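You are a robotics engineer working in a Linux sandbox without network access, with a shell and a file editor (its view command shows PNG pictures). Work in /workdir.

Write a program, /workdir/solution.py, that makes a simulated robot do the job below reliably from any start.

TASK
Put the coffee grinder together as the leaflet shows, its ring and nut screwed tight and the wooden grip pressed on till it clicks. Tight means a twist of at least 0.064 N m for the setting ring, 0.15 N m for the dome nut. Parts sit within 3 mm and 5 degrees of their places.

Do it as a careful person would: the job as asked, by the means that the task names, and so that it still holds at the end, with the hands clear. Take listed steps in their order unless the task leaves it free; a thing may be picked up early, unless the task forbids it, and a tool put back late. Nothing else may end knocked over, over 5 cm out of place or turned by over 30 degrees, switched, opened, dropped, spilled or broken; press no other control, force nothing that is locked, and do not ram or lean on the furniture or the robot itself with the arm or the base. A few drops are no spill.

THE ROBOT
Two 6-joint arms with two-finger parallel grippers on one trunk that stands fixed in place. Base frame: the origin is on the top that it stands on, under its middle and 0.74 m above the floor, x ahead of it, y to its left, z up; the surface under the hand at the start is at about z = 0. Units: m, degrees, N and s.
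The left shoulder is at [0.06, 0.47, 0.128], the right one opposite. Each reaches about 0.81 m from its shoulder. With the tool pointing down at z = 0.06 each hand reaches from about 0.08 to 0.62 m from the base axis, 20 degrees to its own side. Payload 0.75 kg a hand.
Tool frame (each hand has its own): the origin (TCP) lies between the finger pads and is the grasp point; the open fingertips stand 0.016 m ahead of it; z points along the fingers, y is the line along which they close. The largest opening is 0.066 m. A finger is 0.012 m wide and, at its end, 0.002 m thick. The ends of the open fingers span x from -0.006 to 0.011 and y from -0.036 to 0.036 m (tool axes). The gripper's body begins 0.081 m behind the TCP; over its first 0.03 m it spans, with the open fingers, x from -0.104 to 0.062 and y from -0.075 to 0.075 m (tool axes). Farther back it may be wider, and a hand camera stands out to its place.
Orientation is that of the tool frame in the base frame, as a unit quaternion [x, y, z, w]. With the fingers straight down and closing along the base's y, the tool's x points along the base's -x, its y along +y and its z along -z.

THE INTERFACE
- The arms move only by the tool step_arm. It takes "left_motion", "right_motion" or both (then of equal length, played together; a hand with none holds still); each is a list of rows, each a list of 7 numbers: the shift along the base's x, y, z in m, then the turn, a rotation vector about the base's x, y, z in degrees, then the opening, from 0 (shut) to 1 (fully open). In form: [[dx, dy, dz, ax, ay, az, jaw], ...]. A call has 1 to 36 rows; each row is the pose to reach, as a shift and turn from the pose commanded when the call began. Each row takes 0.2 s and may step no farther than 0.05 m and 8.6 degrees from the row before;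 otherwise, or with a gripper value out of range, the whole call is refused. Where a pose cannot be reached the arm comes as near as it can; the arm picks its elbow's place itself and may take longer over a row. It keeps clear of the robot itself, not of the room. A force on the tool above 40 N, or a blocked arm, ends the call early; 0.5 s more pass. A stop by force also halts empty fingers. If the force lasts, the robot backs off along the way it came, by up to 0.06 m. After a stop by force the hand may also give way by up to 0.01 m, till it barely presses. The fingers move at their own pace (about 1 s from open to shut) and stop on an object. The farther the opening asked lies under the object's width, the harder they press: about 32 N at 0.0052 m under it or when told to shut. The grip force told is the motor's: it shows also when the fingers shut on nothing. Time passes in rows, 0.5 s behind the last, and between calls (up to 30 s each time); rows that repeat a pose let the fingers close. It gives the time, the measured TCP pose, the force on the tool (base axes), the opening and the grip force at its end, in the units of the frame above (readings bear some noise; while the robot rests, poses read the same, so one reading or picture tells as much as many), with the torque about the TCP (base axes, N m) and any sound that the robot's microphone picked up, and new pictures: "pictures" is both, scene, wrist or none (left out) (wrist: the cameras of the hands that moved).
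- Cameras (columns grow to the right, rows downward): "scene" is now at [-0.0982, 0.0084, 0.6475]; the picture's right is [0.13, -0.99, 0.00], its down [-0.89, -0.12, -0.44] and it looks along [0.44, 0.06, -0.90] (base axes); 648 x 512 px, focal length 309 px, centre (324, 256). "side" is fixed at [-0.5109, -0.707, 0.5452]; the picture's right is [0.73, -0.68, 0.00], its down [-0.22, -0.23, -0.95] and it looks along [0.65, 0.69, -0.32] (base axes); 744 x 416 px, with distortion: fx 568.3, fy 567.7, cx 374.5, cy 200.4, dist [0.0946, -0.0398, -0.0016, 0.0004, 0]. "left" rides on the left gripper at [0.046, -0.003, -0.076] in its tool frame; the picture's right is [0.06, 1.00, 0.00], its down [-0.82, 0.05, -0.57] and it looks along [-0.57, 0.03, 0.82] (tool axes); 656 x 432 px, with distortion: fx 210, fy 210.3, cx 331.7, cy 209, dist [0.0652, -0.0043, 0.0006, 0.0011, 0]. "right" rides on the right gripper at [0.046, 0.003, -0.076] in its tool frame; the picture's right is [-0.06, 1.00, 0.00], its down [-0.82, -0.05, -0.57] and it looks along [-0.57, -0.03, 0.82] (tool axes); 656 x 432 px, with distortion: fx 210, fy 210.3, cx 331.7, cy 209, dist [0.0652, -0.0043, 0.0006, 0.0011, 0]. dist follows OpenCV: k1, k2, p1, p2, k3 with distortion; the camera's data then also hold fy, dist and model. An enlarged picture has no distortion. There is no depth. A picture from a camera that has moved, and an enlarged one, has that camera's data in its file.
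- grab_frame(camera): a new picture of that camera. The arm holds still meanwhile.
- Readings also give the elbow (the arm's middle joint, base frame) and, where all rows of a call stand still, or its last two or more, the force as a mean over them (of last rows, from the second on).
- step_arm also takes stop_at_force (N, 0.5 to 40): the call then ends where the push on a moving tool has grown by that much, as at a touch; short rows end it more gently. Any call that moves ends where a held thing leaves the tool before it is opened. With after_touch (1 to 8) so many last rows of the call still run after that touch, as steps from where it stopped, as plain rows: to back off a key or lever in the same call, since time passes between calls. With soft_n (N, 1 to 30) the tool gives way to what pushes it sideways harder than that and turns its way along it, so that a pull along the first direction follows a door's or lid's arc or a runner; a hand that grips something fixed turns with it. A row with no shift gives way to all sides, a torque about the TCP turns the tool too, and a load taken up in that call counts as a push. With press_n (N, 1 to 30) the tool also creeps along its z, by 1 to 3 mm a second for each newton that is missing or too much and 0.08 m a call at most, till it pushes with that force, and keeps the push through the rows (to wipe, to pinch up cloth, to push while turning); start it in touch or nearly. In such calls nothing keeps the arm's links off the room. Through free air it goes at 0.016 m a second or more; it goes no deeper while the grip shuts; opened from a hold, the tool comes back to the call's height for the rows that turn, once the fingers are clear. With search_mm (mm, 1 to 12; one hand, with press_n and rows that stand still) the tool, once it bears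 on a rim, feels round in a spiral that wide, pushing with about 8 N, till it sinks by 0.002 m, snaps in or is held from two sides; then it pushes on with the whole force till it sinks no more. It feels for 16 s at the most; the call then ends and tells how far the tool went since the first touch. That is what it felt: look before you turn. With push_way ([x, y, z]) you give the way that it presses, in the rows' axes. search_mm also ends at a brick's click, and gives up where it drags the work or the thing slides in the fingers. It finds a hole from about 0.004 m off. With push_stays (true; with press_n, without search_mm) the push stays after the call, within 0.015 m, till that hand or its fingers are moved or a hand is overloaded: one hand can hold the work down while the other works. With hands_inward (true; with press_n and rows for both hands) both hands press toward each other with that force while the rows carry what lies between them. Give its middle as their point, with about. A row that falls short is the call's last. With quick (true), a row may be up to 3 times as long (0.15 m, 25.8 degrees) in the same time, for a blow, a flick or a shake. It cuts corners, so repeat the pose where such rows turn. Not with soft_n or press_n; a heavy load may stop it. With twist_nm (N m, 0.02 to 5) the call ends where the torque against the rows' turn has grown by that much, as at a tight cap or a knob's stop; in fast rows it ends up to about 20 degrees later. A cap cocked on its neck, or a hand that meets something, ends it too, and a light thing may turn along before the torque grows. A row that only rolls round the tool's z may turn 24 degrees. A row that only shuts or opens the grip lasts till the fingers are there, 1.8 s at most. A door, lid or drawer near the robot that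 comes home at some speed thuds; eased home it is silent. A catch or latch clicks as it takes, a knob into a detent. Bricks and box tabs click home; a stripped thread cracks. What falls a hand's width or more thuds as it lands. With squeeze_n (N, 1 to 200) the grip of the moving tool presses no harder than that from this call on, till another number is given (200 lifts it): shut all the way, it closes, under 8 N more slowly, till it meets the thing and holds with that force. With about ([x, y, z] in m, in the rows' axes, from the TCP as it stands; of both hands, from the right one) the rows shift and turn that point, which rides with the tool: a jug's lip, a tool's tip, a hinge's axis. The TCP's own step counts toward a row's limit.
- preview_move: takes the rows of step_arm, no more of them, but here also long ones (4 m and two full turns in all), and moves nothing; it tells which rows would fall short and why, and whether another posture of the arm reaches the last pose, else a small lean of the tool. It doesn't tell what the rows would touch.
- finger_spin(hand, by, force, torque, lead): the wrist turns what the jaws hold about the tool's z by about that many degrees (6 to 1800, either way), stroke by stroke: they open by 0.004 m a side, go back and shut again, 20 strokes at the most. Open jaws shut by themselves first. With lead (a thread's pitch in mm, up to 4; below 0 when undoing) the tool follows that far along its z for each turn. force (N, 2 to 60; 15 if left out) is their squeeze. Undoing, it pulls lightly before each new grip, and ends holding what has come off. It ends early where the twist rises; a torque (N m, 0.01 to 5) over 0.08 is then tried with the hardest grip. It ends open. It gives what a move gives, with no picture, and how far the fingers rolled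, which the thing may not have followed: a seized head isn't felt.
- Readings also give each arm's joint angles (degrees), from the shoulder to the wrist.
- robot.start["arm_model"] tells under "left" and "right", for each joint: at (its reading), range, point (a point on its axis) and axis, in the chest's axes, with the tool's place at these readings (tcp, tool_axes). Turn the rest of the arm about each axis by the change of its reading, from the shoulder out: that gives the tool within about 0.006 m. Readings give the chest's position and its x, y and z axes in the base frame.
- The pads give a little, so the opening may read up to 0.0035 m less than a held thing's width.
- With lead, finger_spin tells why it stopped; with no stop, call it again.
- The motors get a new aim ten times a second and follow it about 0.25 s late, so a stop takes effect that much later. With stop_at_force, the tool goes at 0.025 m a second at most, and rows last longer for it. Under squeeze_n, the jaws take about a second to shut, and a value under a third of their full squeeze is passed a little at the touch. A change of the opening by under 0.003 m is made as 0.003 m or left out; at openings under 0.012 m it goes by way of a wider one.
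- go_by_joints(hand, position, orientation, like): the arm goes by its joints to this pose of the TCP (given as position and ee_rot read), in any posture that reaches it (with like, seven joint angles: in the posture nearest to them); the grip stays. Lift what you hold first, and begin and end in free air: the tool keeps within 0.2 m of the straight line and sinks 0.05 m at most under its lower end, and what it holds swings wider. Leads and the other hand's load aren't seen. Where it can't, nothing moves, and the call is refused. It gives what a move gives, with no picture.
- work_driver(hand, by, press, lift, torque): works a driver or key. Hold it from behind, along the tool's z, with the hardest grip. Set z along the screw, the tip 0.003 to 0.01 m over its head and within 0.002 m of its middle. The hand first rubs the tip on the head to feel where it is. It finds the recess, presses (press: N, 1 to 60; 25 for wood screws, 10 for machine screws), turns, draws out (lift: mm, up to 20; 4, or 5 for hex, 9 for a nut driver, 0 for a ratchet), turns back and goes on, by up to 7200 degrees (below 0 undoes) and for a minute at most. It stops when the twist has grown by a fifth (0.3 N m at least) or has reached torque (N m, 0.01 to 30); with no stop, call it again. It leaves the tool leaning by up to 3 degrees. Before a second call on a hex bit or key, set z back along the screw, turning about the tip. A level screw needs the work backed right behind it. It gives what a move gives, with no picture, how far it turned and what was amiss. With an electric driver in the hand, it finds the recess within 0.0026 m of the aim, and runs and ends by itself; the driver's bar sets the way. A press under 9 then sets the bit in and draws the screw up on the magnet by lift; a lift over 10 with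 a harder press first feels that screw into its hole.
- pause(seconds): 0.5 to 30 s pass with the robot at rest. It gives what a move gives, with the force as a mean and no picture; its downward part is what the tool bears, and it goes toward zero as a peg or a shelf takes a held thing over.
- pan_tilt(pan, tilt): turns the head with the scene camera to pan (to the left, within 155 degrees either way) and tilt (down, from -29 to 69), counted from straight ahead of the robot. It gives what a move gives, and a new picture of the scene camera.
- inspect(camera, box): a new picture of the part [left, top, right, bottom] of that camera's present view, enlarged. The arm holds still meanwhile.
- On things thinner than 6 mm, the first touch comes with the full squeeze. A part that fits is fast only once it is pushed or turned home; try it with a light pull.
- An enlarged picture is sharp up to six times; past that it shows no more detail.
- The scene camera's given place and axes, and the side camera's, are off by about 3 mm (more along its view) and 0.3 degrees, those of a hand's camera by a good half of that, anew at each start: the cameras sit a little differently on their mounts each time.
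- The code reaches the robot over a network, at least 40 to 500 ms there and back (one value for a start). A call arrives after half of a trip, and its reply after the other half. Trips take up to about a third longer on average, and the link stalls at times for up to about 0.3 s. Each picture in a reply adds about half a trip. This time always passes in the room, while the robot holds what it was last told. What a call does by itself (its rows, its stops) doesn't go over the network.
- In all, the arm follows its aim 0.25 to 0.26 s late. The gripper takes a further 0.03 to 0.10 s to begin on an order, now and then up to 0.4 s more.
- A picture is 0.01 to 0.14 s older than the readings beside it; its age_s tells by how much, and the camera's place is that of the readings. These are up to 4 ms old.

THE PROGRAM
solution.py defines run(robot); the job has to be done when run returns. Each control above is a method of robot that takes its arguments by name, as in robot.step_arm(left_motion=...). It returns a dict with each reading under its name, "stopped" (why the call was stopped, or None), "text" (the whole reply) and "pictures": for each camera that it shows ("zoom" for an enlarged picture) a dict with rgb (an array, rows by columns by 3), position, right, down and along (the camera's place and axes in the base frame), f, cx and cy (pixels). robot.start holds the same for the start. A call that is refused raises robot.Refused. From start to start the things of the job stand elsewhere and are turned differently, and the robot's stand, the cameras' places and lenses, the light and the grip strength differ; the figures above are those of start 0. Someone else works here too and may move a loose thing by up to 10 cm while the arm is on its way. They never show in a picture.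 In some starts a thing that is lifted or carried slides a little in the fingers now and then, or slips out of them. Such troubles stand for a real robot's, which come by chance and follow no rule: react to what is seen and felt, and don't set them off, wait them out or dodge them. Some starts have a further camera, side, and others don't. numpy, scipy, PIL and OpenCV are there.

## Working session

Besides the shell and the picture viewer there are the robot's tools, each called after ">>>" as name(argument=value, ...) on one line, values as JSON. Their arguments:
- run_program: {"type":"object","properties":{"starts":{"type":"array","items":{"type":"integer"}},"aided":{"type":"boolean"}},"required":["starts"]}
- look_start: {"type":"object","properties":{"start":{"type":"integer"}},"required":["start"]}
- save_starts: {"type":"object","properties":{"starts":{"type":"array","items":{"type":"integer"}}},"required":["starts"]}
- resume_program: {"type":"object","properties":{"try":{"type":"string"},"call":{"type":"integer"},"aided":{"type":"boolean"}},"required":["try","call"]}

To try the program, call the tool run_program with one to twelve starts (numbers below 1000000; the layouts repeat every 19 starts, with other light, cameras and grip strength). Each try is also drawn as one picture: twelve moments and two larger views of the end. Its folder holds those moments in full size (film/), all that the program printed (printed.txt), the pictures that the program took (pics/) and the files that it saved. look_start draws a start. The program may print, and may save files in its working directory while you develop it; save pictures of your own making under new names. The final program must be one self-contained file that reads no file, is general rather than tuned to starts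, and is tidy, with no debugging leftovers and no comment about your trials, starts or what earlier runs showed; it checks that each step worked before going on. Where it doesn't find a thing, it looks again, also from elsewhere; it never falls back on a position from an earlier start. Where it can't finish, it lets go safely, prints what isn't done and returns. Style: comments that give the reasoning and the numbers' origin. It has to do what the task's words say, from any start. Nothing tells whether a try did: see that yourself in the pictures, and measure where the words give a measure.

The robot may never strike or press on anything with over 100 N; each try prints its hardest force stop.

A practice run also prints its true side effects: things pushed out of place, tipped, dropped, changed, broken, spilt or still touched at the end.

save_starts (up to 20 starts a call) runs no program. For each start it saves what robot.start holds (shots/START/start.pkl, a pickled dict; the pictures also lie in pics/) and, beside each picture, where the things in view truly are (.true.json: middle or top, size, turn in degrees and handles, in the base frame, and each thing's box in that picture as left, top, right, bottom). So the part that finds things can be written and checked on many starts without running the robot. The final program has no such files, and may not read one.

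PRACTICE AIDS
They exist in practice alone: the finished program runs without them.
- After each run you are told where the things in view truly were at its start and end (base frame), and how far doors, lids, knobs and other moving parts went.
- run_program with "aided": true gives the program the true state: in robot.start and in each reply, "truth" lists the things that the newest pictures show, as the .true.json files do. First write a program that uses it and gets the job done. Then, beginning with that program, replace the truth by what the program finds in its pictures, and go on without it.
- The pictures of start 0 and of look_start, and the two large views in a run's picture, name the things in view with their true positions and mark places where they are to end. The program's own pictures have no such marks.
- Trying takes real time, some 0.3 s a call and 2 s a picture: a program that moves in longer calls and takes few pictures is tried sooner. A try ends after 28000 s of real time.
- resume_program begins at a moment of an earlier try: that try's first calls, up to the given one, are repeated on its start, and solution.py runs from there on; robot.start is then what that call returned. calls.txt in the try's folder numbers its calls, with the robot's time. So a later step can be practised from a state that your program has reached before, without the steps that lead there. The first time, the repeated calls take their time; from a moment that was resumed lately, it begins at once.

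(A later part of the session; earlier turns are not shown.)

```bash
cd /workdir/dev; cat src/70_hands.py src/78_room.py
```

```text
# ---------------------------------------------------------------------------------------------
# Taking and leaving
# ---------------------------------------------------------------------------------------------

SPARE, LOOSE = 0.016, 0.010  # how much wider than a part the fingers open to take it, and to let it go
LEANS = (0, 15, -15, 30, -30, 45)
YAWS = rad(np.arange(0, 360, 30))
KEEP_OUT = 0.105  # a hand needs this much room from the grinder's axis to take something off the table


def backed(frame, distance):
    return shifted(frame, -distance * frame[:3, 2])


def burden(cell, arm, frames, opening, without=()):
    """How awkward it is for the hand to be at these poses: near things, or near the end of a joint's
    range. Infinite where it can't be. Only the fingertips may come right down to the table."""
    path = []
    for frame in frames:
        path.append(arm.joints_for(frame))
        if np.any((path[-1] < LOWEST) | (path[-1] > HIGHEST)):
            return np.inf
    balls = np.array([arm.balls(q, min(opening, WIDEST)) for q in path])
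    if np.min(balls[..., 2] - 1.25 * balls[..., 3]) < -MM:
        return np.inf
    room = cell.distance(balls, (TABLE, *cell.arms, *without))
    spare = np.minimum(path - LOWEST, HIGHEST - path) / rad([5, 10, 25, 10, 12, 40])
    strain = np.sum(np.maximum(1 - spare, 0) ** 2, axis=1).max() + 0.05 * abs(path[0][5])
    return strain + np.mean(np.maximum(1 - room / 0.012, 0) ** 2) * 4 if room.min() > MM else np.inf


def is_handy(frame, slope=0.3):
    """Whether the hand points down within 60 degrees, with its fingers closing about level."""
    return frame[2, 2] < -0.49 and abs(frame[2, 1]) < slope


def dip(lean):
    """A leaning fingertip has one corner lower."""
    return max(6.1 * np.sin(lean), -4 * np.sin(lean)) * MM


def grasps(part, edges=False):
    """Ways to take a part, the plainest first: a cost, the tool's pose on the part as the fingers shut,
    and its pose afterwards. A hand that is tipped to one side pulls the part straight between its pads."""
    options = []
    for hold, tip in [(part.holds[0], tip) for tip in rad([0, 9, -9])] + [(hold, 0) for hold in part.edges * edges]:
        for lean, facing in itertools.product(rad(LEANS[:-1] if part is SHAFT else LEANS), hold.facings):
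            held = hand_at(hold.point + UP * dip(lean), facing, lean)
            cost = abs(lean) / rad(30) + 2.5 * bool(tip) + 2 * (hold is not part.holds[0])
            options.append((cost, held @ pose(GRIP_POINT, rx(tip)) @ pose(-GRIP_POINT), held))
    return sorted(options, key=lambda option: option[0])


def fallen_grasps(part, frame):
    """The same for a part that has fallen over. The hand comes from its top end or from its foot. Square to
    its axis the fingers reach 3 mm deeper, or they would have it by their very tips; the hopper has no room for that."""
    options = []
    for lean in rad(np.arange(-180, 180, 7.5)):
        point, _, facings = part.holds[int(np.cos(lean) < 0)]
        point = np.r_[point[:2], max(point[2], 3 * MM + dip(lean))]
        if len(facings) > 8:
            facings = rad(ALL_ROUND) + bearing(frame[2])
        for facing in facings if part is not HOPPER or abs(np.cos(lean)) > 0.49 else ():
            held = backed(hand_at(point, facing, lean), -3 * MM * np.sin(lean) ** 4)
            tool = frame @ held
            if is_handy(tool, 0.6):
                options.append(((np.pi - lean_of(tool)) / rad(45) + 8 * abs(tool[2, 1]), held, held))
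    return sorted(options, key=lambda option: option[0])


def way_out(frame, part, grasp):
    """The direction in which an open hand leaves a part, and how far the part reaches beyond the
    fingertips that way. It goes up from a part that stands, and back along its fingers from a fallen one."""
    out = UP if is_upright(frame) else -(frame @ grasp)[:3, 2]
    return out, max(np.max((apply(frame, part.hull) - apply(frame @ grasp, GRIP_POINT)) @ out), 0.01)


def best_way(cell, part, goals, without=(), limit=np.inf, edges=False):
    """The easiest way to take a part and bring it to one of the goals, which are lists of its poses.
    Gives the arm, the grasp's two poses and the goal's key, or None."""
    frame, known = cell.frame_of(part), {}
    least, best = limit, None
    for (cost, grasp, held), arm in itertools.product(grasps(part, edges) if is_upright(frame) else fallen_grasps(part, frame), cell.arms):
        if cost >= least:
            break
        keys = [key for key, goal in goals.items() if is_handy(goal[0] @ held)]
        out, above = way_out(frame, part, grasp)
        picks = [shifted(frame @ grasp, shift) for shift in (out * 0.002, out * 0.015, out * (above + 0.03), UP * 0.03)]
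        cost += 1.5 * sum(failure[:2] == (part, arm) and norm(rotvec(failure[2].T @ grasp[:3, :3])) < rad(25) for failure in cell.failed)
        cost += burden(cell, arm, picks, part.width_at(grasp) + SPARE, (part, *without)) if keys else np.inf
        for key in keys:
            if cost >= least:
                break
            puts = [each @ held for each in goals[key]]
            same = (arm, *np.round(puts[0].ravel(), 3))  # a round part comes to the same pose in many ways
            if same not in known:
                known[same] = burden(cell, arm, puts, part.width_at(grasp) + LOOSE, (part, *without)) + 4 * abs(puts[0][2, 1])
            if cost + known[same] < least:
                least, best = cost + known[same], (arm, (grasp, held), key)
    return best


def make_way(cell, *busy):
    for arm in cell.arms:
        if arm not in busy:
            arm.park()


def close_on(cell, arm, part, grasp, held):
    """Comes down on a part, looking twice on the way, and shuts the fingers."""
    def aim(up):
        return shifted(cell.frame_of(part) @ grasp, out * up)

    width, (out, above) = part.width_at(grasp), way_out(cell.frame_of(part), part, grasp)
    make_way(cell, arm)
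    cell.failed.append((part, arm, grasp[:3, :3]))  # should the part be needed again, another grasp is tried first
    arm.travel(aim(above + 0.03), width + SPARE)
    cell.belief.loosen(part, spread([1.5, 1.5, 0], [0, 0, 2 if part is BODY else 7]), part.shape.middle)
    for up in (above + 0.008, 2 * MM):
        if not cell.look(arm, part, least=min(0.4, part.shows - 0.1)):
            cell.lose(part)
            raise Trouble(f'the {part} is not where it was')
        if not arm.line(aim(up), speed=0.06):
            raise Trouble(f'the {arm} met something over the {part}')
    arm.settle(aim(0), 1.5 * MM, height=1.2 * MM)
    arm.grip(0)
    if abs(arm.width() - width + 1.5 * MM) > 5 * MM:
        arm.grip(width + SPARE)
        arm.line(aim(above + 0.03))
        cell.lose(part)
        raise Trouble(f'the fingers missed the {part}')
    cell.hand_over(part, arm, spread([1, 1, 0.7], [2, 2, 4]))
    cell.belief.loosen(part, spread(0, [deg(norm(gap(grasp, held)[3:])), 0, 0]), part.hold)
    cell.presume(part, inv(held), [9, 0.4, 9], [1.5, 9, 9])  # the fingers centre what they take


def see_load(cell, arm):
    """Sees how the part lies in the hand. It may have slid, swung between the pads and rolled about its own axis."""
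    part = arm.load
    for shift, turn in ((1.3, [0.7, 2.5, 1.5]), (3, [1, 7, 6])):
        frame = cell.belief.values[part]
        cell.belief.loosen(part, spread([shift, 0.2, shift], turn) + spread(0, [0, 0, 4], frame), apply(inv(frame), GRIP_POINT))
        if cell.look(arm, part, least=0.4):
            return True
    return False


def lift_clear(cell, arm):
    """Lifts the load off any peg, socket or shaft that it is on."""
    frame = cell.frame_of(arm.load)
    on_grinder = norm((frame - cell.frame_of(BODY))[:2, 3]) < 0.1 and frame[2, 3] > 0.05
    arm.line(shifted(arm.tool(), UP * max(grinder_top(cell) + 0.01 - frame[2, 3] if on_grinder else 0.032, 0)), speed=0.05, free=not on_grinder)


def take(cell, arm, part, grasp):
    close_on(cell, arm, part, *grasp)
    lift_clear(cell, arm)
    see_load(cell, arm)


def grinder_top(cell):
    return max(cell.frame_of(part)[2, 3] + part.height for part in (BODY, *cell.mounted()))


def lower(cell, arm, aim, floor):
    """Lowers the load in short strides till it bears on something. The arm is soft, so a stride
    presses with a few newtons only; in free air it trails by up to 4 mm and reads up to 4 N.
    aim(up) is the tool's pose with the load that high over its place. Gives the height reached."""
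    def height():
        return (arm.tool() @ cell.belief.values[arm.load] - aim(0) @ cell.belief.values[arm.load])[2, 3]

    up = height()
    while up > floor:
        up = max(up - 0.005, floor)
        arm.line(aim(up), speed=0.03, free=False)
        if height() - up > 0.005 or height() - up > 0.002 and arm.bears() > 6.5:
            break
    return height()


def let_go(cell, arm, carrier, clear):
    """Opens the fingers and lifts their tips to a height."""
    part = arm.load
    cell.hand_over(part, carrier, spread([0.7, 0.7, 1], 1.5))
    arm.grip(arm.width() + LOOSE)
    if not is_upright(cell.frame_of(part)):
        arm.line(backed(arm.tool(), 0.025), speed=0.05)
    arm.line(shifted(arm.tool(), UP * max(clear - apply(arm.tool(), GRIP_POINT)[2], 0.02)), speed=0.07)


def footprint(blocks, frame=np.eye(4)):
    """Blocks as upright rods that fill them: x, y, the top's height and the radius."""
    rods = []
    for x, y, z, a, b, h, r in blocks:
        grid = [np.linspace(r - half, half - r, int((half - r) / 0.008) + 1 + (half > r)) for half in (a, b)]
        rods += [(x + u, y + v, z + h, r) for u, v in itertools.product(*grid)]
    rods = np.array(rods)
    return np.column_stack([apply(frame, rods[:, :3]), rods[:, 3]])


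def footprints(cell):
    """Those of all that stands on the table, with the robot and the clutter under the key None."""
    loose = [part for part in cell.things() if cell.carriers[part] is None]
    return {None: footprint(np.r_[ROBOT_BLOCKS, cell.clutter])} | {part: footprint(part.blocks, cell.frame_of(part)) for part in loose}


def free_spots(cell, part, bodies=()):
    """Places on the table with room around the part, clear of the grinder's poses, the handiest first."""
    rods = np.concatenate([rods for thing, rods in footprints(cell).items() if thing is not part])
    radius = norm(((part.hull - part.shape.middle) @ cell.frame_of(part)[:3, :3].T)[:, :2], axis=1).max()
    spots = []
    for x, y in itertools.product(np.arange(0.08, 0.5, 0.02), np.arange(-0.3, 0.56, 0.02)):
        room = np.min(np.hypot(rods[:, 0] - x, rods[:, 1] - y) - rods[:, 3] - 0.3 * rods[:, 2]) - radius
        apart = min(norm(body[:2, 3] - (x, y)) for body in (cell.frame_of(BODY), *bodies)) - radius
        near, far = sorted(norm(arm.shoulder[:2] - (x, y)) for arm in cell.arms)
        if room > 0.004 and apart > KEEP_OUT and 0.2 < near < 0.55:
            tight = max(0.04 - room, 0) * 6 + max(0.015 - room, 0) * 30 + max(KEEP_OUT + 0.02 - apart, 0) * 10
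            spots.append((tight + max(far - 0.56, 0) + norm(cell.frame_of(part)[:2, 3] - (x, y)) / 2, x, y))
    return [np.array([x, y, 0]) for _, x, y in sorted(spots)]


def set_down(cell, arm, frame):
    """Puts the load on the table, or the shaft, which can't stand by itself, into its socket."""
    part = arm.load
    deep = 0.02 * (part is SHAFT and is_upright(frame))

    def aim(up):
        return shifted(cell.frame_of(BOARD) @ on_board if deep else frame, UP * up) @ inv(cell.belief.values[part])

    on_board = inv(cell.frame_of(BOARD)) @ frame if deep else None
    arm.travel(aim(deep + 0.03))
    see_load(cell, arm)
    if deep:
        cell.look(arm, BOARD)
    arm.line(aim(deep + 0.008), speed=0.06)
    if deep:
        arm.settle(aim(deep + 0.008), MM, cell.belief.values[part][:3, 3])
    lower(cell, arm, aim, -3 * MM)
    let_go(cell, arm, None, apply(frame, part.hull)[:, 2].max() + 0.025)
    now = cell.frame_of(part)
    if is_upright(frame):
        cell.presume(part, pose((*now[:2, 3], frame[2, 3]), rz(yaw_of(now))), [9, 9, 0.3], [0.2, 0.2, 9])
    else:  # it may roll
        cell.belief.loosen(part, spread([4, 4, 1], [4, 4, 8]) + spread(0, [0, 0, 15], now), part.shape.middle)
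    if not cell.look(arm, part, least=0.4 if is_upright(frame) else part.shows):
        cell.lose(part)
        raise Trouble(f'the {part} did not stay where it was put')


def resting(part, spot, axes):
    """The pose of a part that rests with its middle over a spot."""
    return pose(spot - axes @ part.shape.middle * (1, 1, 0) - UP * np.min(part.shape.corners @ axes[2]), axes)


def on_table(part, spot, yaws=YAWS, tilt=0):
    """Goals for setting a part down. Their keys are the yaw and, for a part that isn't on its foot,
    how it is rolled. It mustn't be propped up by a tab."""
    heights = {roll: resting(part, spot, ry(tilt) @ rz(roll))[2, 3] for roll in (rad(ALL_ROUND) if tilt else [0])}
    rolls = [roll for roll, height in heights.items() if height < min(heights.values()) + MM]
    return {(yaw, roll): [shifted(resting(part, spot, rz(yaw) @ ry(tilt) @ rz(roll)), UP * up) for up in (0.002, 0.03)]
            for yaw in yaws for roll in rolls}


def carry(cell, part, places, way):
    arm, grasp, key = way
    take(cell, arm, part, grasp)
    set_down(cell, arm, shifted(places[key][0], -UP * 0.002))


def could_bring(cell, part, frame, goals, limit=4):
    with cell.supposing(part, frame):
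        return best_way(cell, part, goals, limit=limit) is not None


def move_aside(cell, part, goals, bodies=()):
    """Stands a part on a free spot from which it can be brought to one of the goals. If the body is yet
    to be slid, that spot is clear of the given poses, and any such spot does at a pinch."""
    spots = free_spots(cell, part, bodies)
    for choosy, spot in itertools.product((True, False)[:1 + bool(bodies)], spots[:30] + spots[30::3] + spots[31::3]):
        if not best_way(cell, part, on_table(part, spot), edges=True):
            continue
        yaws = YAWS
        if choosy:
            with cell.supposing(BODY, bodies[-1] if bodies else cell.frame_of(BODY)):
                good = [yaw for yaw in (YAWS if part.repeats else YAWS[:1]) if could_bring(cell, part, resting(part, spot, rz(yaw)), goals)]
            yaws = YAWS if good and not part.repeats else good
        places = on_table(part, spot, yaws)
        if way := best_way(cell, part, places, edges=True):
            return carry(cell, part, places, way)
    raise Trouble(f'neither hand can move the {part}')


def turn_up(cell, part, goals=None):
    """At the table a hand can turn a fallen part by a good right angle. If that doesn't bring it onto its
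    foot, it is laid on its side, or at least elsewhere, so that the next move gets it further."""
    spots, now = free_spots(cell, part), lean_of(cell.frame_of(part))
    tilts = [tilt for tilt in part.tilts[part is SHAFT:] if now - rad(115) < tilt < now + rad(20)]
    for tilt, spot in itertools.product(tilts, spots[:6] + spots[6:200:8]):
        places = on_table(part, spot, YAWS, tilt)
        further = goals or on_table(part, spot, YAWS, part.tilts[int(tilt > rad(100))])
        while way := best_way(cell, part, places):
            if not tilt or could_bring(cell, part, places[way[2]][0], further, 5):
                return carry(cell, part, places, way)
            places = {key: place for key, place in places.items() if key[0] != way[2][0]}
    raise Trouble(f'neither hand can stand the {part} up')


def fetch(cell, part, goals):
    """Takes a part so that it can be brought to one of the goals, by way of the table if need be.
    Gives the arm and the goal's key."""
    for _ in range(3):
        way = best_way(cell, part, goals)
        if way:
            take(cell, way[0], part, way[1])
            return way[0], way[2]
        (move_aside if is_upright(cell.frame_of(part)) else turn_up)(cell, part, goals)
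    raise Trouble(f'neither hand can bring the {part} to its place')
# ---------------------------------------------------------------------------------------------
# The work place. Both hands have to reach the grinder, and the drawer needs a free run.
# ---------------------------------------------------------------------------------------------

def drawer_at(cell, out, up=0.0):
    """The drawer's pose when it stands out by so much. Shut, its front lies on the body's wall."""
    return cell.frame_of(BODY) @ pose((0, -0.0184 - out, DRAWER.seat + up))


def drawer_run(cell):
    return {'in': [drawer_at(cell, 0.047), drawer_at(cell, 0.12, -0.008), drawer_at(cell, 0.12, 0.03)]}


def slide(start, end, count):
    step = gap(start, end)
    return [nudged(start, step * share) for share in np.linspace(0, 1, count)]


def in_the_way(things, start, end, margin):
    """The things that the body would sweep between two poses, that would stand in the drawer's run,
    or that would be too near the grinder to be taken later."""
    owners, rods = things
    sweep = []
    for frame in slide(start, end, 10):
        flat = np.abs((rods[:, :2] - frame[:2, 3]) @ frame[:2, :2]) - 0.06
        sweep.append(norm(np.maximum(flat, 0), axis=1) + np.minimum(flat.max(axis=1), 0) - rods[:, 3])
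    swept = np.min(sweep, axis=0) < np.minimum(0.012, sweep[0] - MM)
    flat = (rods[:, :2] - end[:2, 3]) @ end[:2, :2]
    run = norm(np.maximum(np.abs(flat - (0, -0.12)) - (0.042, 0.062), 0), axis=1) - rods[:, 3] < margin
    near = norm(flat, axis=1) - rods[:, 3] < KEEP_OUT + margin + 0.015 * (owners == CRANK)  # the hand lies across the crank
    return (set(owners[swept]) | set(owners[run & (rods[:, 2] > 0.009)]) - {DRAWER}
            | set(owners[near]) - {DRAWER, BURR, BOARD, None})


def best_drag(cell, end, without):
    """The cost, the arm and the grasp on the body's rim for sliding it to a pose."""
    path, options = slide(cell.frame_of(BODY), end, 7), [(np.inf, None, None)]
    for arm, side, facing, lean in itertools.product(cell.arms, (1, -1), BODY.facings, rad([0, 15, -15])):
        grasp = hand_at(BODY.hold * (1, side, 1), facing, lean)
        frames = [each @ grasp for each in path]
        if all(arm.reaches(each) for each in frames) and np.abs(np.diff([arm.joints_for(each) for each in frames], axis=0)).max() < 1:
            frames += [shifted(frames[0], UP * 0.05), shifted(frames[-1], UP * 0.04)]
            options.append((burden(cell, arm, frames, BODY.width + SPARE, (BODY, *without)) + abs(lean) * 3, arm, grasp))
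    return min(options, key=lambda option: option[0])


def work_places(cell):
    """Poses for the body, each with a rough cost and the parts that would have to make way, the cheapest first."""
    start, things = cell.frame_of(BODY), footprints(cell)
    del things[BODY]
    things = np.concatenate([[thing] * len(rods) for thing, rods in things.items()]), np.concatenate(list(things.values()))
    ends = [pose((x, y, start[2, 3]), rz(yaw_of(start) + turn)) for x in np.arange(0.215, 0.36, 0.02)
            for y in np.arange(-0.11, 0.2, 0.02) for turn in rad(np.arange(-160, 181, 20))]
    options = []
    for end in [start] + ends:
        margin = 0 if end is start else 0.006  # a drag ends a little off
        near, far = sorted(norm((end[:3, 3] - arm.shoulder)[:2]) + margin for arm in cell.arms)
        if near < 0.505 and far < 0.7 and end[0, 3] > 0.195:  # the nearer hand has to stand upright over the nut
            blockers = in_the_way(things, start, end, margin)
            if not blockers & {None, BOARD, SHAFT, WASHER}:
                step = gap(start, end)
                cost = 1.5 * (end is not start) + norm(step[:3]) / 0.15 + abs(step[5]) / 2 + 2 * len(blockers)
                options.append((cost + max(near - 0.48, 0) / 0.03 + max(far - 0.58, 0) / 0.03, end, blockers))
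    return sorted(options, key=lambda option: option[0])


def plan_work_place(cell):
    """The pose for the body that makes the least work. Gives it, the parts that have to make way,
    and the arm and grasp to drag the body (no arm if it may stay)."""
    start, least, best, tried = cell.frame_of(BODY), np.inf, None, 0
    too_far = {arm: norm((cell.frame_of(DRAWER)[:3, 3] - arm.shoulder)[:2]) > 0.62 for arm in cell.arms}  # it would have to change hands
    for cost, end, blockers in work_places(cell):
        if cost + 0.7 >= least or (best and tried > 25):
            break
        with cell.supposing(BODY, end):
            run = drawer_run(cell)['in']
            cost += min(lean / 2 + burden(cell, arm, [each @ grasp for each in run], WIDEST, (DRAWER, *blockers)) + 2 * too_far[arm]
                        for (lean, _, grasp), arm in itertools.product(grasps(DRAWER), cell.arms) if lean < 2)
        drag = (0, None, None) if np.allclose(end, start) or cost >= least else best_drag(cell, end, blockers)
        if cost + drag[0] < least:
            tried += 1
            with cell.supposing(BODY, end):
                cost += drag[0] + 2 * (DRAWER not in blockers and not best_way(cell, DRAWER, drawer_run(cell), blockers))
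                if cost < least and best_way(cell, SHAFT, {yaw: [end @ pose(UP * up, rz(yaw)) for up in (0.054, 0.12)] for yaw in SHAFT.yaws}, blockers):
                    least, best = cost, (end, blockers, *drag[1:])
    if not best:
        raise Trouble('there is no room for the work')
    return best


def drag_body(cell, arm, grasp, end):
    """Slides the body by its rim, since it is too heavy to lift. It may turn in the fingers, so it
    is looked at after each leg."""
    close_on(cell, arm, BODY, grasp, grasp)
    step = gap(cell.frame_of(BODY), end)
    for frame in slide(cell.frame_of(BODY), end, int(max(norm(step[:3]) / 0.06, abs(step[5]) / rad(40))) + 2)[1:]:
        arm.line(frame @ inv(cell.belief.values[BODY]), speed=0.05, free=False)
        if not see_load(cell, arm) or norm(gap(cell.frame_of(BODY), frame) * [1, 1, 1, 0, 0, 0.06]) > 0.025:
            break
    else:
        # Friction holds it back by some millimetres, so the last aim lies as far beyond.
        lag = gap(cell.frame_of(BODY), end) * [1, 1, 0, 0, 0, 1]
        arm.line(nudged(end, lag) @ inv(cell.belief.values[BODY]), speed=0.05, free=False)
    arm.line(arm.tool(), free=False)
    let_go(cell, arm, None, BODY.height + 0.035)
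    frame = cell.frame_of(BODY)
    cell.note(BODY, pose(frame[:3, 3] * [1, 1, 0], rz(yaw_of(frame))), spread([4, 4, 0.3], [0.1, 0.1, 4]))
    if not cell.look(arm, BODY, least=0.6):
        cell.lose(BODY)
        raise Trouble('the body is not where it was slid to')


def make_room(cell):
    for _ in range(12):
        end, blockers, arm, grasp = plan_work_place(cell)
        if blockers:
            part = min(blockers, key=PARTS.index)
            with cell.supposing(BODY, end):
                goals = drawer_run(cell) if part is DRAWER else {yaw: [end @ pose(UP * up, rz(yaw)) for up in (part.seat, 0.2)] for yaw in part.yaws}
            move_aside(cell, part, goals, [end @ pose((0, -0.1, 0))] + slide(cell.frame_of(BODY), end, 6))
        elif arm:
            drag_body(cell, arm, grasp, end)
        else:
            return
    raise Trouble('the body does not come to its work place')
```

```bash
cd /workdir/dev; cat src/75_find.py
```

```text
# ---------------------------------------------------------------------------------------------
# Finding things. Colour tells where a part may be, and its outline in an enlarged picture decides.
# ---------------------------------------------------------------------------------------------

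# Warmth, greenness and brightness from the logarithms of red, green and blue. Counted from the
# table's own, they hardly change with the light or the camera.
TONES = np.array([[1, 0, -1], [-0.5, 1, -0.5], [1 / 3, 1 / 3, 1 / 3]], np.float32)
# In the order of the search: each part's tones, and the radius (mm) of a patch that has them.
LOOKS = {BODY: (0.57, -0.13, -0.75, 45), BOARD: (0.39, -0.05, 0.03, 50), HOPPER: (0.87, -0.14, -1.24, 36), DRAWER: (0.61, -0.04, -0.39, 28),
         SHAFT: (0.25, -0.06, -0.5, 8), WASHER: (0.1, -0.12, 0.09, 9), CRANK: (0.04, -0.08, -0.82, 8), BURR: (0.1, -0.04, -0.67, 20),
         GRIP: (0.46, -0.03, -0.02, 12), NUT: (0.88, 0.16, -0.48, 10), RING: (1.0, 0.13, -0.6, 12), SPACER: (0.0, 0.02, -1.4, 6),
         SPRING: (0.02, -0.08, -0.22, 7)}
ON_BOARD = {SHAFT: (0.025, 0.08, 0.008), WASHER: (-0.03, 0.02, 0.018)}  # in its socket, and on its peg
PITCH = 0.003
GROUND = np.stack(np.meshgrid(np.arange(-0.06, 0.72, PITCH), np.arange(-0.81, 0.81, PITCH), indexing='ij'), axis=-1)
# Shares of an outline that count as a find from afar, and at a pinch for a big thing. By chance up to 0.45 of it is
# found, and up to 0.75 on print or on a thing of similar shape.
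SURE, LIKELY = 0.78, 0.55


def corners_of(blocks):
    around = np.array([(np.cos(angle), np.sin(angle), z) for angle in rad(np.arange(22.5, 360, 45)) for z in (-1, 1)])
    radius = blocks[:, None, 6:] * (1, 1, 0)
    return blocks[:, None, :3] + (blocks[:, None, 3:6] - radius) * np.sign(around) + radius * around * 1.1


class Overview:
    """A camera's whole view, with its colours counted from the table's."""

    def __init__(self, cell, arm):
        self.cell, self.arm, self.picture = cell, arm, cell.picture(arm)
        self.back = inv(cell.eye(arm, self.picture)(cell.belief.values))
        self.reached = np.min([norm(GROUND - each.shoulder[:2], axis=-1) for each in cell.arms], axis=0) < 0.66
        self.robot = self.mask(corners_of(ROBOT_BLOCKS))
        for each in cell.arms:
            if each is arm:
                self.robot |= self.mask(apply(arm.tool(), fingers(arm.width()).corners).reshape(2, -1, 3))
            else:
                q = each.joints()
                limbs = [each.shoulder, each.links(q)[0], apply(each.tool(q), (0, 0, -HAND)), apply(each.tool(q), GRIP_POINT)]
                self.robot |= self.mask(corners_of(np.array([(*p, 0.04, 0.04, 0.04, 0.04) for p in pair])).reshape(-1, 3) for pair in zip(limbs, limbs[1:]))
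        tones = np.log(self.picture.rgb + np.float32(8)) @ TONES.T
        middle = self.reached & (self.on_plane(~self.robot, 0) > 0.9) & (np.abs(GROUND - (0.25, 0)) < (0.25, 0.4)).all(axis=-1)
        samples = self.on_plane(tones, 0)[middle]
        self.tones = tones - np.median(samples[samples[:, 1] > np.median(samples[:, 1])], axis=0)
        self.bare = (np.abs(self.tones) < (0.25, 0.06, 0.7)).all(axis=-1)

    def mask(self, clouds):
        """The pixels within the outlines of some clouds of points."""
        mask = np.zeros(self.picture.size[::-1], np.uint8)
        for cloud in clouds:
            seen = apply(self.back, cloud)
            if np.any(seen[:, 2] > 0.01):
                cv2.fillConvexPoly(mask, cv2.convexHull(self.picture.pixels(seen[seen[:, 2] > 0.01]).round().astype(np.int32)), 1)
        return mask > 0

    def known(self, *but):
        clouds = [apply(self.cell.frame_of(part), corners_of(part.blocks)) for part in self.cell.things() if part not in but]
        return self.robot | self.mask(np.concatenate(clouds) if clouds else [])

    def on_plane(self, image, height, ground=GROUND):
        """An image as it falls on the ground's grid, lifted to a height."""
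        pixels = self.picture.pixels(apply(self.back, np.dstack([ground, np.full(ground.shape[:2], height)])))
        return cv2.remap(image.astype(np.float32), pixels.astype(np.float32), None, cv2.INTER_LINEAR)

    def spots(self, part, count):
        """The likeliest places of a part: patches that nothing else explains, with free table around
        them. Colour only ranks them, since metal may glare."""
        *tone, core = LOOKS[part]
        height = min(part.height * 0.6, 0.025) if part is not BODY else 0.06
        known = cv2.dilate(self.known(BOARD).astype(np.uint8), np.ones((3, 3))) > 0
        if BOARD in self.cell.things():
            board = self.known() & ~known
            known |= board.any() and board & (np.abs(self.tones - np.median(self.tones[board], axis=0)) < (0.15, 0.06, 0.25)).all(axis=-1)
        tones, odd = self.on_plane(self.tones * ~known[..., None], height), 1 - self.on_plane(self.bare | known, height)
        misfit = np.sum(((cv2.GaussianBlur(tones, (0, 0), core * MM / PITCH / 2) - tone) / (0.15, 0.05, 0.3)) ** 2, axis=-1)
        inner, outer = (2 * int(radius * MM / PITCH) + 1 for radius in (1.5 * core + 3, 2 * core + 12))
        around = (cv2.blur(odd, (outer, outer)) * outer ** 2 - cv2.blur(odd, (inner, inner)) * inner ** 2) / (outer ** 2 - inner ** 2)
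        merit = (cv2.GaussianBlur(odd, (0, 0), core * MM / PITCH / 2) - around - np.minimum(misfit, 12) / 24) * self.reached
        spots = []
        while len(spots) < count and merit.max() > 0.03:
            spots.append(np.r_[GROUND[np.unravel_index(merit.argmax(), merit.shape)], height])
            merit[norm(GROUND - spots[-1][:2], axis=-1) < 2 * core * MM + 0.01] = 0
        return spots

    def clutter(self):
        """Blocks for all else that stands on the table. A thing is taken to be as tall as the picture
        allows, up to the height of the leaflets."""
        other = cv2.morphologyEx((~self.bare & ~self.known()).astype(np.uint8), cv2.MORPH_OPEN, np.ones((7, 7)))
        ground, heights = GROUND[3::7, 3::7], np.arange(0, 0.265, 0.02)
        solid = np.cumprod([self.on_plane(~other.astype(bool), height, ground) < 0.5 for height in heights], axis=0)
        blocks = []
        for row, tops in zip(ground, solid.sum(axis=0)):
            for top, run in itertools.groupby(zip(np.ceil(tops / 2) * 0.04, row), key=lambda item: item[0]):
                places = [place for _, place in run]
                if top:
                    blocks.append((*np.mean(places, axis=0), top / 2, 3.5 * PITCH, 3.5 * PITCH * len(places), top / 2, 0))
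        return np.array(blocks).reshape(-1, 7)


Guess = collections.namedtuple('Guess', 'evidence share part frame doubt fitted')
ASLANT = spread([4, 4, 5], [8, 8, 6])


def standing(cell, part, place, axes):
    """The pose of a part that rests with its middle over a place, and the doubt of that pose.
    On the board or across its edge it may lie higher, and aslant. On its side it may be rolled any way."""
    frame = resting(part, place * (1, 1, 0), axes)
    rolled = spread(0, [0, 0, 45 * (part.repeats > 1 and not is_upright(frame))], axes)
    if BOARD in cell.things() and block_distance(apply(inv(cell.frame_of(BOARD)) @ frame, part.hull) * (1, 1, 0), BOARD.blocks[:1]).min() < MM:
        return shifted(frame, UP * 0.008), ASLANT + rolled
    return frame, spread([3, 3, 0.3], [0.15, 0.15, 6]) if is_upright(frame) else spread([3, 3, 1], [3, 3, 6]) + rolled


def home(cell, part):
    """A special pose that a lost part may have, and its doubt: on its seat if it was last over that, or its own on the board."""
    if part in cell.upset and part in PARTS[2:] and {*PARTS[:PARTS.index(part)]} <= {BODY, *cell.mounted()} and BODY not in cell.lost:
        seat = seat_of(cell, part, 0, 2 * MM)[:3, 3]
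        if norm((cell.upset[part][:3, 3] - seat)[:2]) < 0.04:
            return pose(seat, rz(yaw_of(cell.upset[part]))), spread([1.5, 1.5, 3], [3, 3, 15])
    if part in ON_BOARD and BOARD in cell.things():
        return cell.frame_of(BOARD) @ pose(ON_BOARD[part]), spread([1.5, 1.5, 0.3], [0.7, 0.7, 15])
    return None


def try_out(cell, arm, picture, part, frame, doubt):
    """Each edge that is found adds to the evidence for a pose, and each missing one takes from it.
    The share of the outline that is found counts for less if the part is mostly hidden."""
    cell.note(part, frame, doubt)
    score, fitted = cell.fit(arm, picture, part, least=np.inf)
    points, shown = cell.in_sight(arm, picture, part)
    cell.lost.add(part)
    return Guess(points * (score - LIKELY), score * min(1, 2 * shown), part, frame, doubt, fitted)


def inside_another(cell, part, frame):
    core = apply(frame, part.shape.middle + 0.6 * (part.hull - part.shape.middle))
    return any(np.mean(block_distance(apply(inv(cell.frame_of(other)), core), other.blocks[1:5] if other is BOARD else other.blocks) < 0) > 0.2
               for other in cell.things())


def guess_home(cell, arm, part):
    """With no search there are fewer chance fits, so a smaller share will do."""
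    expected = home(cell, part)
    picture = expected and cell.picture(arm, apply(expected[0], part.hull), 0.01)
    guess = picture and try_out(cell, arm, picture, part, *expected)
    return guess and guess._replace(share=guess.share + 0.2)


def guess_near(cell, arm, part, spot):
    """The best pose near a spot for each way in which the part may rest."""
    stances = part.stances if part in cell.upset else part.stances[:1]
    radii = [0.008 + 0.3 * norm(np.ptp(part.hull @ stance.T, axis=0)[:2]) for stance in stances]
    picture = cell.picture(arm, spot[None], part.shape.reach + max(radii))
    if picture is None:
        return []
    eye, guesses = cell.eye(arm, picture)(cell.belief.values), []

    def on_ray(point, axes):
        ray, height = point - eye[:3, 3], apply(standing(cell, part, spot, axes)[0], part.shape.middle)[2]
        return standing(cell, part, eye[:3, 3] + ray * (height - eye[2, 3]) / ray[2], axes)

    for stance, radius in zip(stances, radii):
        repeats = part.repeats if abs(stance[2, 2]) > 0.99 else 1
        yaws = np.arange(0, 2 * np.pi / repeats, min(rad(15), 0.008 / part.shape.reach)) if repeats else [0]
        found = [eye @ frame for _, frame in search(picture, part.shape, [inv(eye) @ on_ray(spot, rz(yaw) @ stance)[0] for yaw in yaws], radius)]
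        poses = [on_ray(apply(frame, part.shape.middle), rz(turn) @ frame[:3, :3])
                 for frame in found[:3 if repeats else 2] for turn in (0, np.pi)[:1 + (repeats == 1)]]
        for frame, _ in poses[:2]:
            # A long part slopes where one end lies on the board's edge, on a rail or on another part.
            if is_upright(frame) and (part is CRANK and frame[2, 3] > 0.005 or part in (CRANK, DRAWER) and part in cell.upset and arm):
                across = frame[:3, int(part is CRANK)]
                poses += [(nudged(frame, np.r_[0, 0, 0.005, across * slope], apply(frame, part.shape.middle)), ASLANT) for slope in rad([-12, 12])]
        tried = [try_out(cell, arm, picture, part, *each) for each in poses if not inside_another(cell, part, each[0])]
        guesses += sorted((guess for guess in tried if not inside_another(cell, part, guess.fitted)), key=lambda guess: guess.evidence)[-1:]
    return sorted(guesses, key=lambda guess: -guess.evidence)


def guess_again(cell, arm, guess):
    """Tries a guess from another side, where a chance fit or the wrong way up doesn't hold."""
    picture = cell.picture(arm, apply(guess.fitted, guess.part.hull), 0.01)
    again = try_out(cell, arm, picture, guess.part, guess.fitted, guess.doubt) if picture else guess._replace(share=0)
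    return again._replace(share=(guess.share + again.share) / 2)


def accept(cell, arm, guess):
    part = guess.part
    cell.note(part, guess.frame, guess.doubt)
    if part is BODY and BODY in cell.upset and cell.upset[BODY][:3, 0] @ guess.frame[:3, 0] < 0:
        turn_round(cell, BODY)
    if not cell.look(arm, part, least=0.35):
        cell.lost.add(part)
    elif guess.frame[2, 3] > 0.05 and (cell.frame_of(part) - seat_of(cell, part, 0))[2, 3] < 2.5 * MM:
        cell.hand_over(part, BODY, spread(0, 0))


def in_clutter(cell, guess):
    """Whether a guess lies at something much bigger than its part, whose print and edges give chance fits."""
    middle, radius = apply(guess.fitted, guess.part.shape.middle) * (1, 1, 0), 2 * guess.part.shape.reach + 0.01
    around = np.array([middle + rz(yaw) @ (radius, 0, 0.01) for yaw in YAWS])
    return len(cell.clutter) > 0 and bool(np.mean(block_distance(around, cell.clutter) < MM) > 0.3)


def look_for_lost(view):
    """Notes the parts that are plainly seen; these leave fewer places for the others. How a small part has
    fallen can't be told from afar. Gives the places that call for a closer look, the likeliest first."""
    cell, arm, hints = view.cell, view.arm, []
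    for (count, for_big), part in itertools.product(((3, 0.7), (7, LIKELY)), LOOKS):
        if part not in cell.lost:
            continue
        big = part in (BODY, BOARD)
        least = for_big if big else np.inf if part in cell.upset else SURE
        near = (guess for spot in view.spots(part, count) for guess in guess_near(cell, arm, part, spot)[:1])
        guesses = []
        for guess in filter(None, itertools.chain([guess_home(cell, arm, part)], near)):
            guesses.append(guess)
            if guess.share > max(least, SURE):
                break
        guesses.sort(key=lambda guess: -guess.share)
        if guesses and guesses[0].share > least:
            accept(cell, arm, guesses[0])
        elif not big and count > 3:
            hints += [(guess.share - in_clutter(cell, guess), part, apply(guess.fitted, part.shape.middle)) for guess in guesses[:4]]
            hints += [(1, part, apply(home(cell, part)[0], part.shape.middle))] if home(cell, part) else []
            hints += [(LIKELY, part, np.r_[cell.upset[part][:2, 3], 0.01])] if part in cell.upset else []
    return [hint[1:] for hint in sorted(hints, key=lambda hint: -hint[0])]


def close_views(cell, place):
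    """Brings a hand's camera to where it sees a place from near by and aslant, and then to another side of it."""
    marks, options = place + 0.015 * np.array([(1, 0, 0), (-1, 0, 0), (0, 1, 0), (0, -1, 0)]), []
    backs = {thing: inv(cell.frame_of(thing)) for thing in cell.things()}
    for arm, height, facing, lean in itertools.product(cell.arms, (0.07, 0.14, 0.22), YAWS, rad([0, 30])):
        frame = hand_at(place + rz(facing) @ (-0.7 * height, 0, height), facing, lean)
        cost = burden(cell, arm, [frame, shifted(frame, -UP * 0.02)], WIDEST)
        if cost < np.inf and not arm.load:
            hidden = [thing.shape.hides(apply(back @ frame, CAMERA_PLACE[arm.name]), apply(back, marks)) for thing, back in backs.items()]
            options.append((cost + 12 * height + 4 * np.mean(np.any(hidden, axis=0)), facing, arm, frame))
    while options:
        _, facing, arm, frame = min(options, key=lambda option: option[0])
        make_way(cell, arm)
        arm.travel(frame, WIDEST)
        yield arm
        options = [(option[0] + (option[2] is not arm), *option[1:]) for option in options if np.cos(option[1] - facing) < 0.3]


def look_closely(cell, place):
    """Notes the lost part that is at a place, if there is one. At a draw it is taken to be on its foot."""
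    def merit(guess):
        return guess.share - guess.part.shows - 0.2 * in_clutter(cell, guess)

    views, guesses = close_views(cell, place), []
    arm = next(views, None)
    for part in sorted(cell.lost - {BODY, BOARD}, key=PARTS.index) if arm else ():
        if home(cell, part) and norm((home(cell, part)[0][:3, 3] - place)[:2]) < 0.02:
            guesses.append(guess_home(cell, arm, part))
        if place[2] < 0.08:
            guesses += guess_near(cell, arm, part, place)
    guesses = [guess for guess in guesses if guess and merit(guess) > -0.08]
    if guesses:
        arm = next(views, arm)
        best = max((guess_again(cell, arm, guess) for guess in guesses), key=lambda guess: merit(guess) + 0.05 * is_upright(guess.frame))
        if merit(best) > 0:
            accept(cell, arm, best)


def turn_round(cell, thing):
    cell.belief.derive(thing, lambda values: values[thing] @ pose(axes=rz(np.pi)))


def tell_front(cell):
    """The body's outline is nearly the same from the front and from behind. Colour tells them apart:
    the opening shows the black base plate, where the back wall is as brown as the corners."""
    def views():
        yield None
        options = []
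        for arm, side, skew, lean in itertools.product(cell.arms, (1, -1), rad([0, 25, -25, 50, -50]), rad([15, 0, 30, -15])):
            facing = side * np.pi / 2 + skew
            frame = cell.frame_of(BODY) @ hand_at(rz(facing) @ (-0.11, 0, 0.13), facing, lean)
            options.append((burden(cell, arm, [frame, shifted(frame, -UP * 0.015)], WIDEST) + abs(skew), arm, frame))
        for cost, arm, frame in sorted(options, key=lambda option: option[0])[:6:2]:
            if cost < np.inf:
                make_way(cell, arm)
                arm.travel(frame, WIDEST)
                see_body(cell, arm)
                yield arm

    for arm in views():
        body, eye = cell.frame_of(BODY), cell.eye(arm)(cell.belief.values)
        toward = unit(apply(inv(body), eye[:3, 3]) - (0, 0, 0.02))
        side = np.sign(toward[1])
        points = np.array([(x, side * 48.5, z) for x in (-38, 38, -12, -6, 0, 6, 12) for z in (17, 20, 23)]) * MM
        hidden = np.any([shape.hides(inv(frame)[:3, 3], apply(inv(frame) @ inv(eye) @ body, points))
                         for shape, frame in cell.in_front(BODY, eye, None) + [(BODY.shape, inv(eye) @ body)]], axis=0)
        picture = abs(toward[1]) > 0.3 and not hidden[6:].any() and not hidden[:6].all() and cell.picture(arm, apply(body, points), 0.01)
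        if picture:
            pixels = picture.pixels(apply(inv(eye) @ body, points))
            warmth = cv2.remap(np.log(cv2.blur(picture.rgb, (5, 5)) + np.float32(8)) @ TONES[0], pixels[None].astype(np.float32), None, cv2.INTER_LINEAR)[0]
            colder = np.median(warmth[:6][~hidden[:6]]) - np.median(warmth[6:])
            if not 0.12 < colder < 0.25:
                return turn_round(cell, BODY) if (colder > 0.2) != (side < 0) else None
    raise Trouble("the body's front cannot be seen")


def calibrate(cell, arm):
    """Looks at the nearest big thing from three sides, which tells the errors of the wrist's joints.
    From afar that thing may have been taken for standing the other way round."""
    thing = min({BODY, BOARD} - cell.lost, key=lambda part: norm(cell.frame_of(part)[:3, 3] - arm.shoulder) - 0.2 * (part is BODY))
    place = cell.frame_of(thing)[:3, 3]
    heading = bearing(place - arm.shoulder)

    def is_seen():
        for least in (0.75, 0.75, 0.6, 0.6):
            if cell.look(arm, thing, least):
                return True
            turn_round(cell, thing)
        return False

    seen = []
    for facing, lean in rad([(0, 25), (90, 0), (-90, 0)]):
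        frames = [hand_at(place - rz(heading) @ (back, 0, 0) + UP * 0.17, heading + facing, lean) for back in np.arange(0, 0.2, 0.02)]
        frames = [frame for frame in frames if burden(cell, arm, [frame, shifted(frame, -UP * 0.02)], WIDEST) < 1]
        if frames:
            make_way(cell, arm)
            arm.travel(frames[0], WIDEST)
            seen.append(is_seen())
    if seen and not any(seen):
        cell.lose(thing)
        raise Trouble(f'the {thing} is not where it was')
    arm.calibrated = True


def vantage_points(cell):
    """Places from which the hands' cameras see behind things."""
    for (heading, turn), arm in itertools.product(((20, 90), (55, -90), (40, 0), (0, 60), (70, 0), (65, 90)), cell.arms):
        heading = arm.side * rad(heading)
        frame = hand_at(arm.shoulder + rz(heading) @ (0.4, 0, 0.13), heading + arm.side * rad(turn))
        if not arm.load and burden(cell, arm, [frame, shifted(frame, -UP * 0.02)], WIDEST) < 2:
            yield arm, frame


def still_there(view, part):
    """A part that the head can't see well is taken to be where it was; a hand looks before it takes it."""
    cell, least = view.cell, 0.6 if part in (BODY, BOARD) else 0.4
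    cell.belief.loosen(part, spread([1, 1, 0], [0, 0, 1]), part.shape.middle)
    hull = apply(cell.frame_of(part), part.hull)
    outline = view.mask([hull])
    picture = np.sum(outline & ~view.robot) > outline.sum() / 2 and cell.picture(None, hull, 0.008)
    return not picture or cell.in_sight(None, picture, part)[1] < 0.5 or cell.fit(None, picture, part, least)[0] >= least


def survey(cell):
    """Checks that all loose things are where they were, and looks for those that are missing: with the
    head, then from near by at each likely place, then from one vantage point after another."""
    make_way(cell)
    cell.head = Picture(cell.call('pan_tilt', pan=14, tilt=58)['pictures']['scene']).pose  # the whole table is in view
    view = Overview(cell, None)
    for part in cell.things():
        if cell.carriers[part] is None and not still_there(view, part):
            cell.lose(part)
    if CRANK in cell.mounted() and BODY not in cell.lost:
        with contextlib.suppress(Trouble):
            see_crank(cell, None)
    hints, tour, looked_at = look_for_lost(view), vantage_points(cell), []
    while True:
        cell.clutter = view.clutter()
        for arm in cell.arms:
            if not arm.calibrated and {BODY, BOARD} - cell.lost:
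                calibrate(cell, arm)
        missing = cell.lost - {BOARD}
        if not missing:
            return
        hints = [(part, place) for part, place in hints if part in missing and all(norm(place - other) > 0.015 for other in looked_at)]
        if hints and len(looked_at) < 20:
            looked_at.append(hints[0][1])
            with contextlib.suppress(Trouble):
                look_closely(cell, looked_at[-1])
            continue
        arm, frame = next(tour, (None, None))
        if not arm:
            raise Missing(f'the {" and the ".join(map(str, missing))} cannot be found')
        make_way(cell, arm)
        arm.travel(frame, WIDEST)
        hints = look_for_lost(Overview(cell, arm))
```

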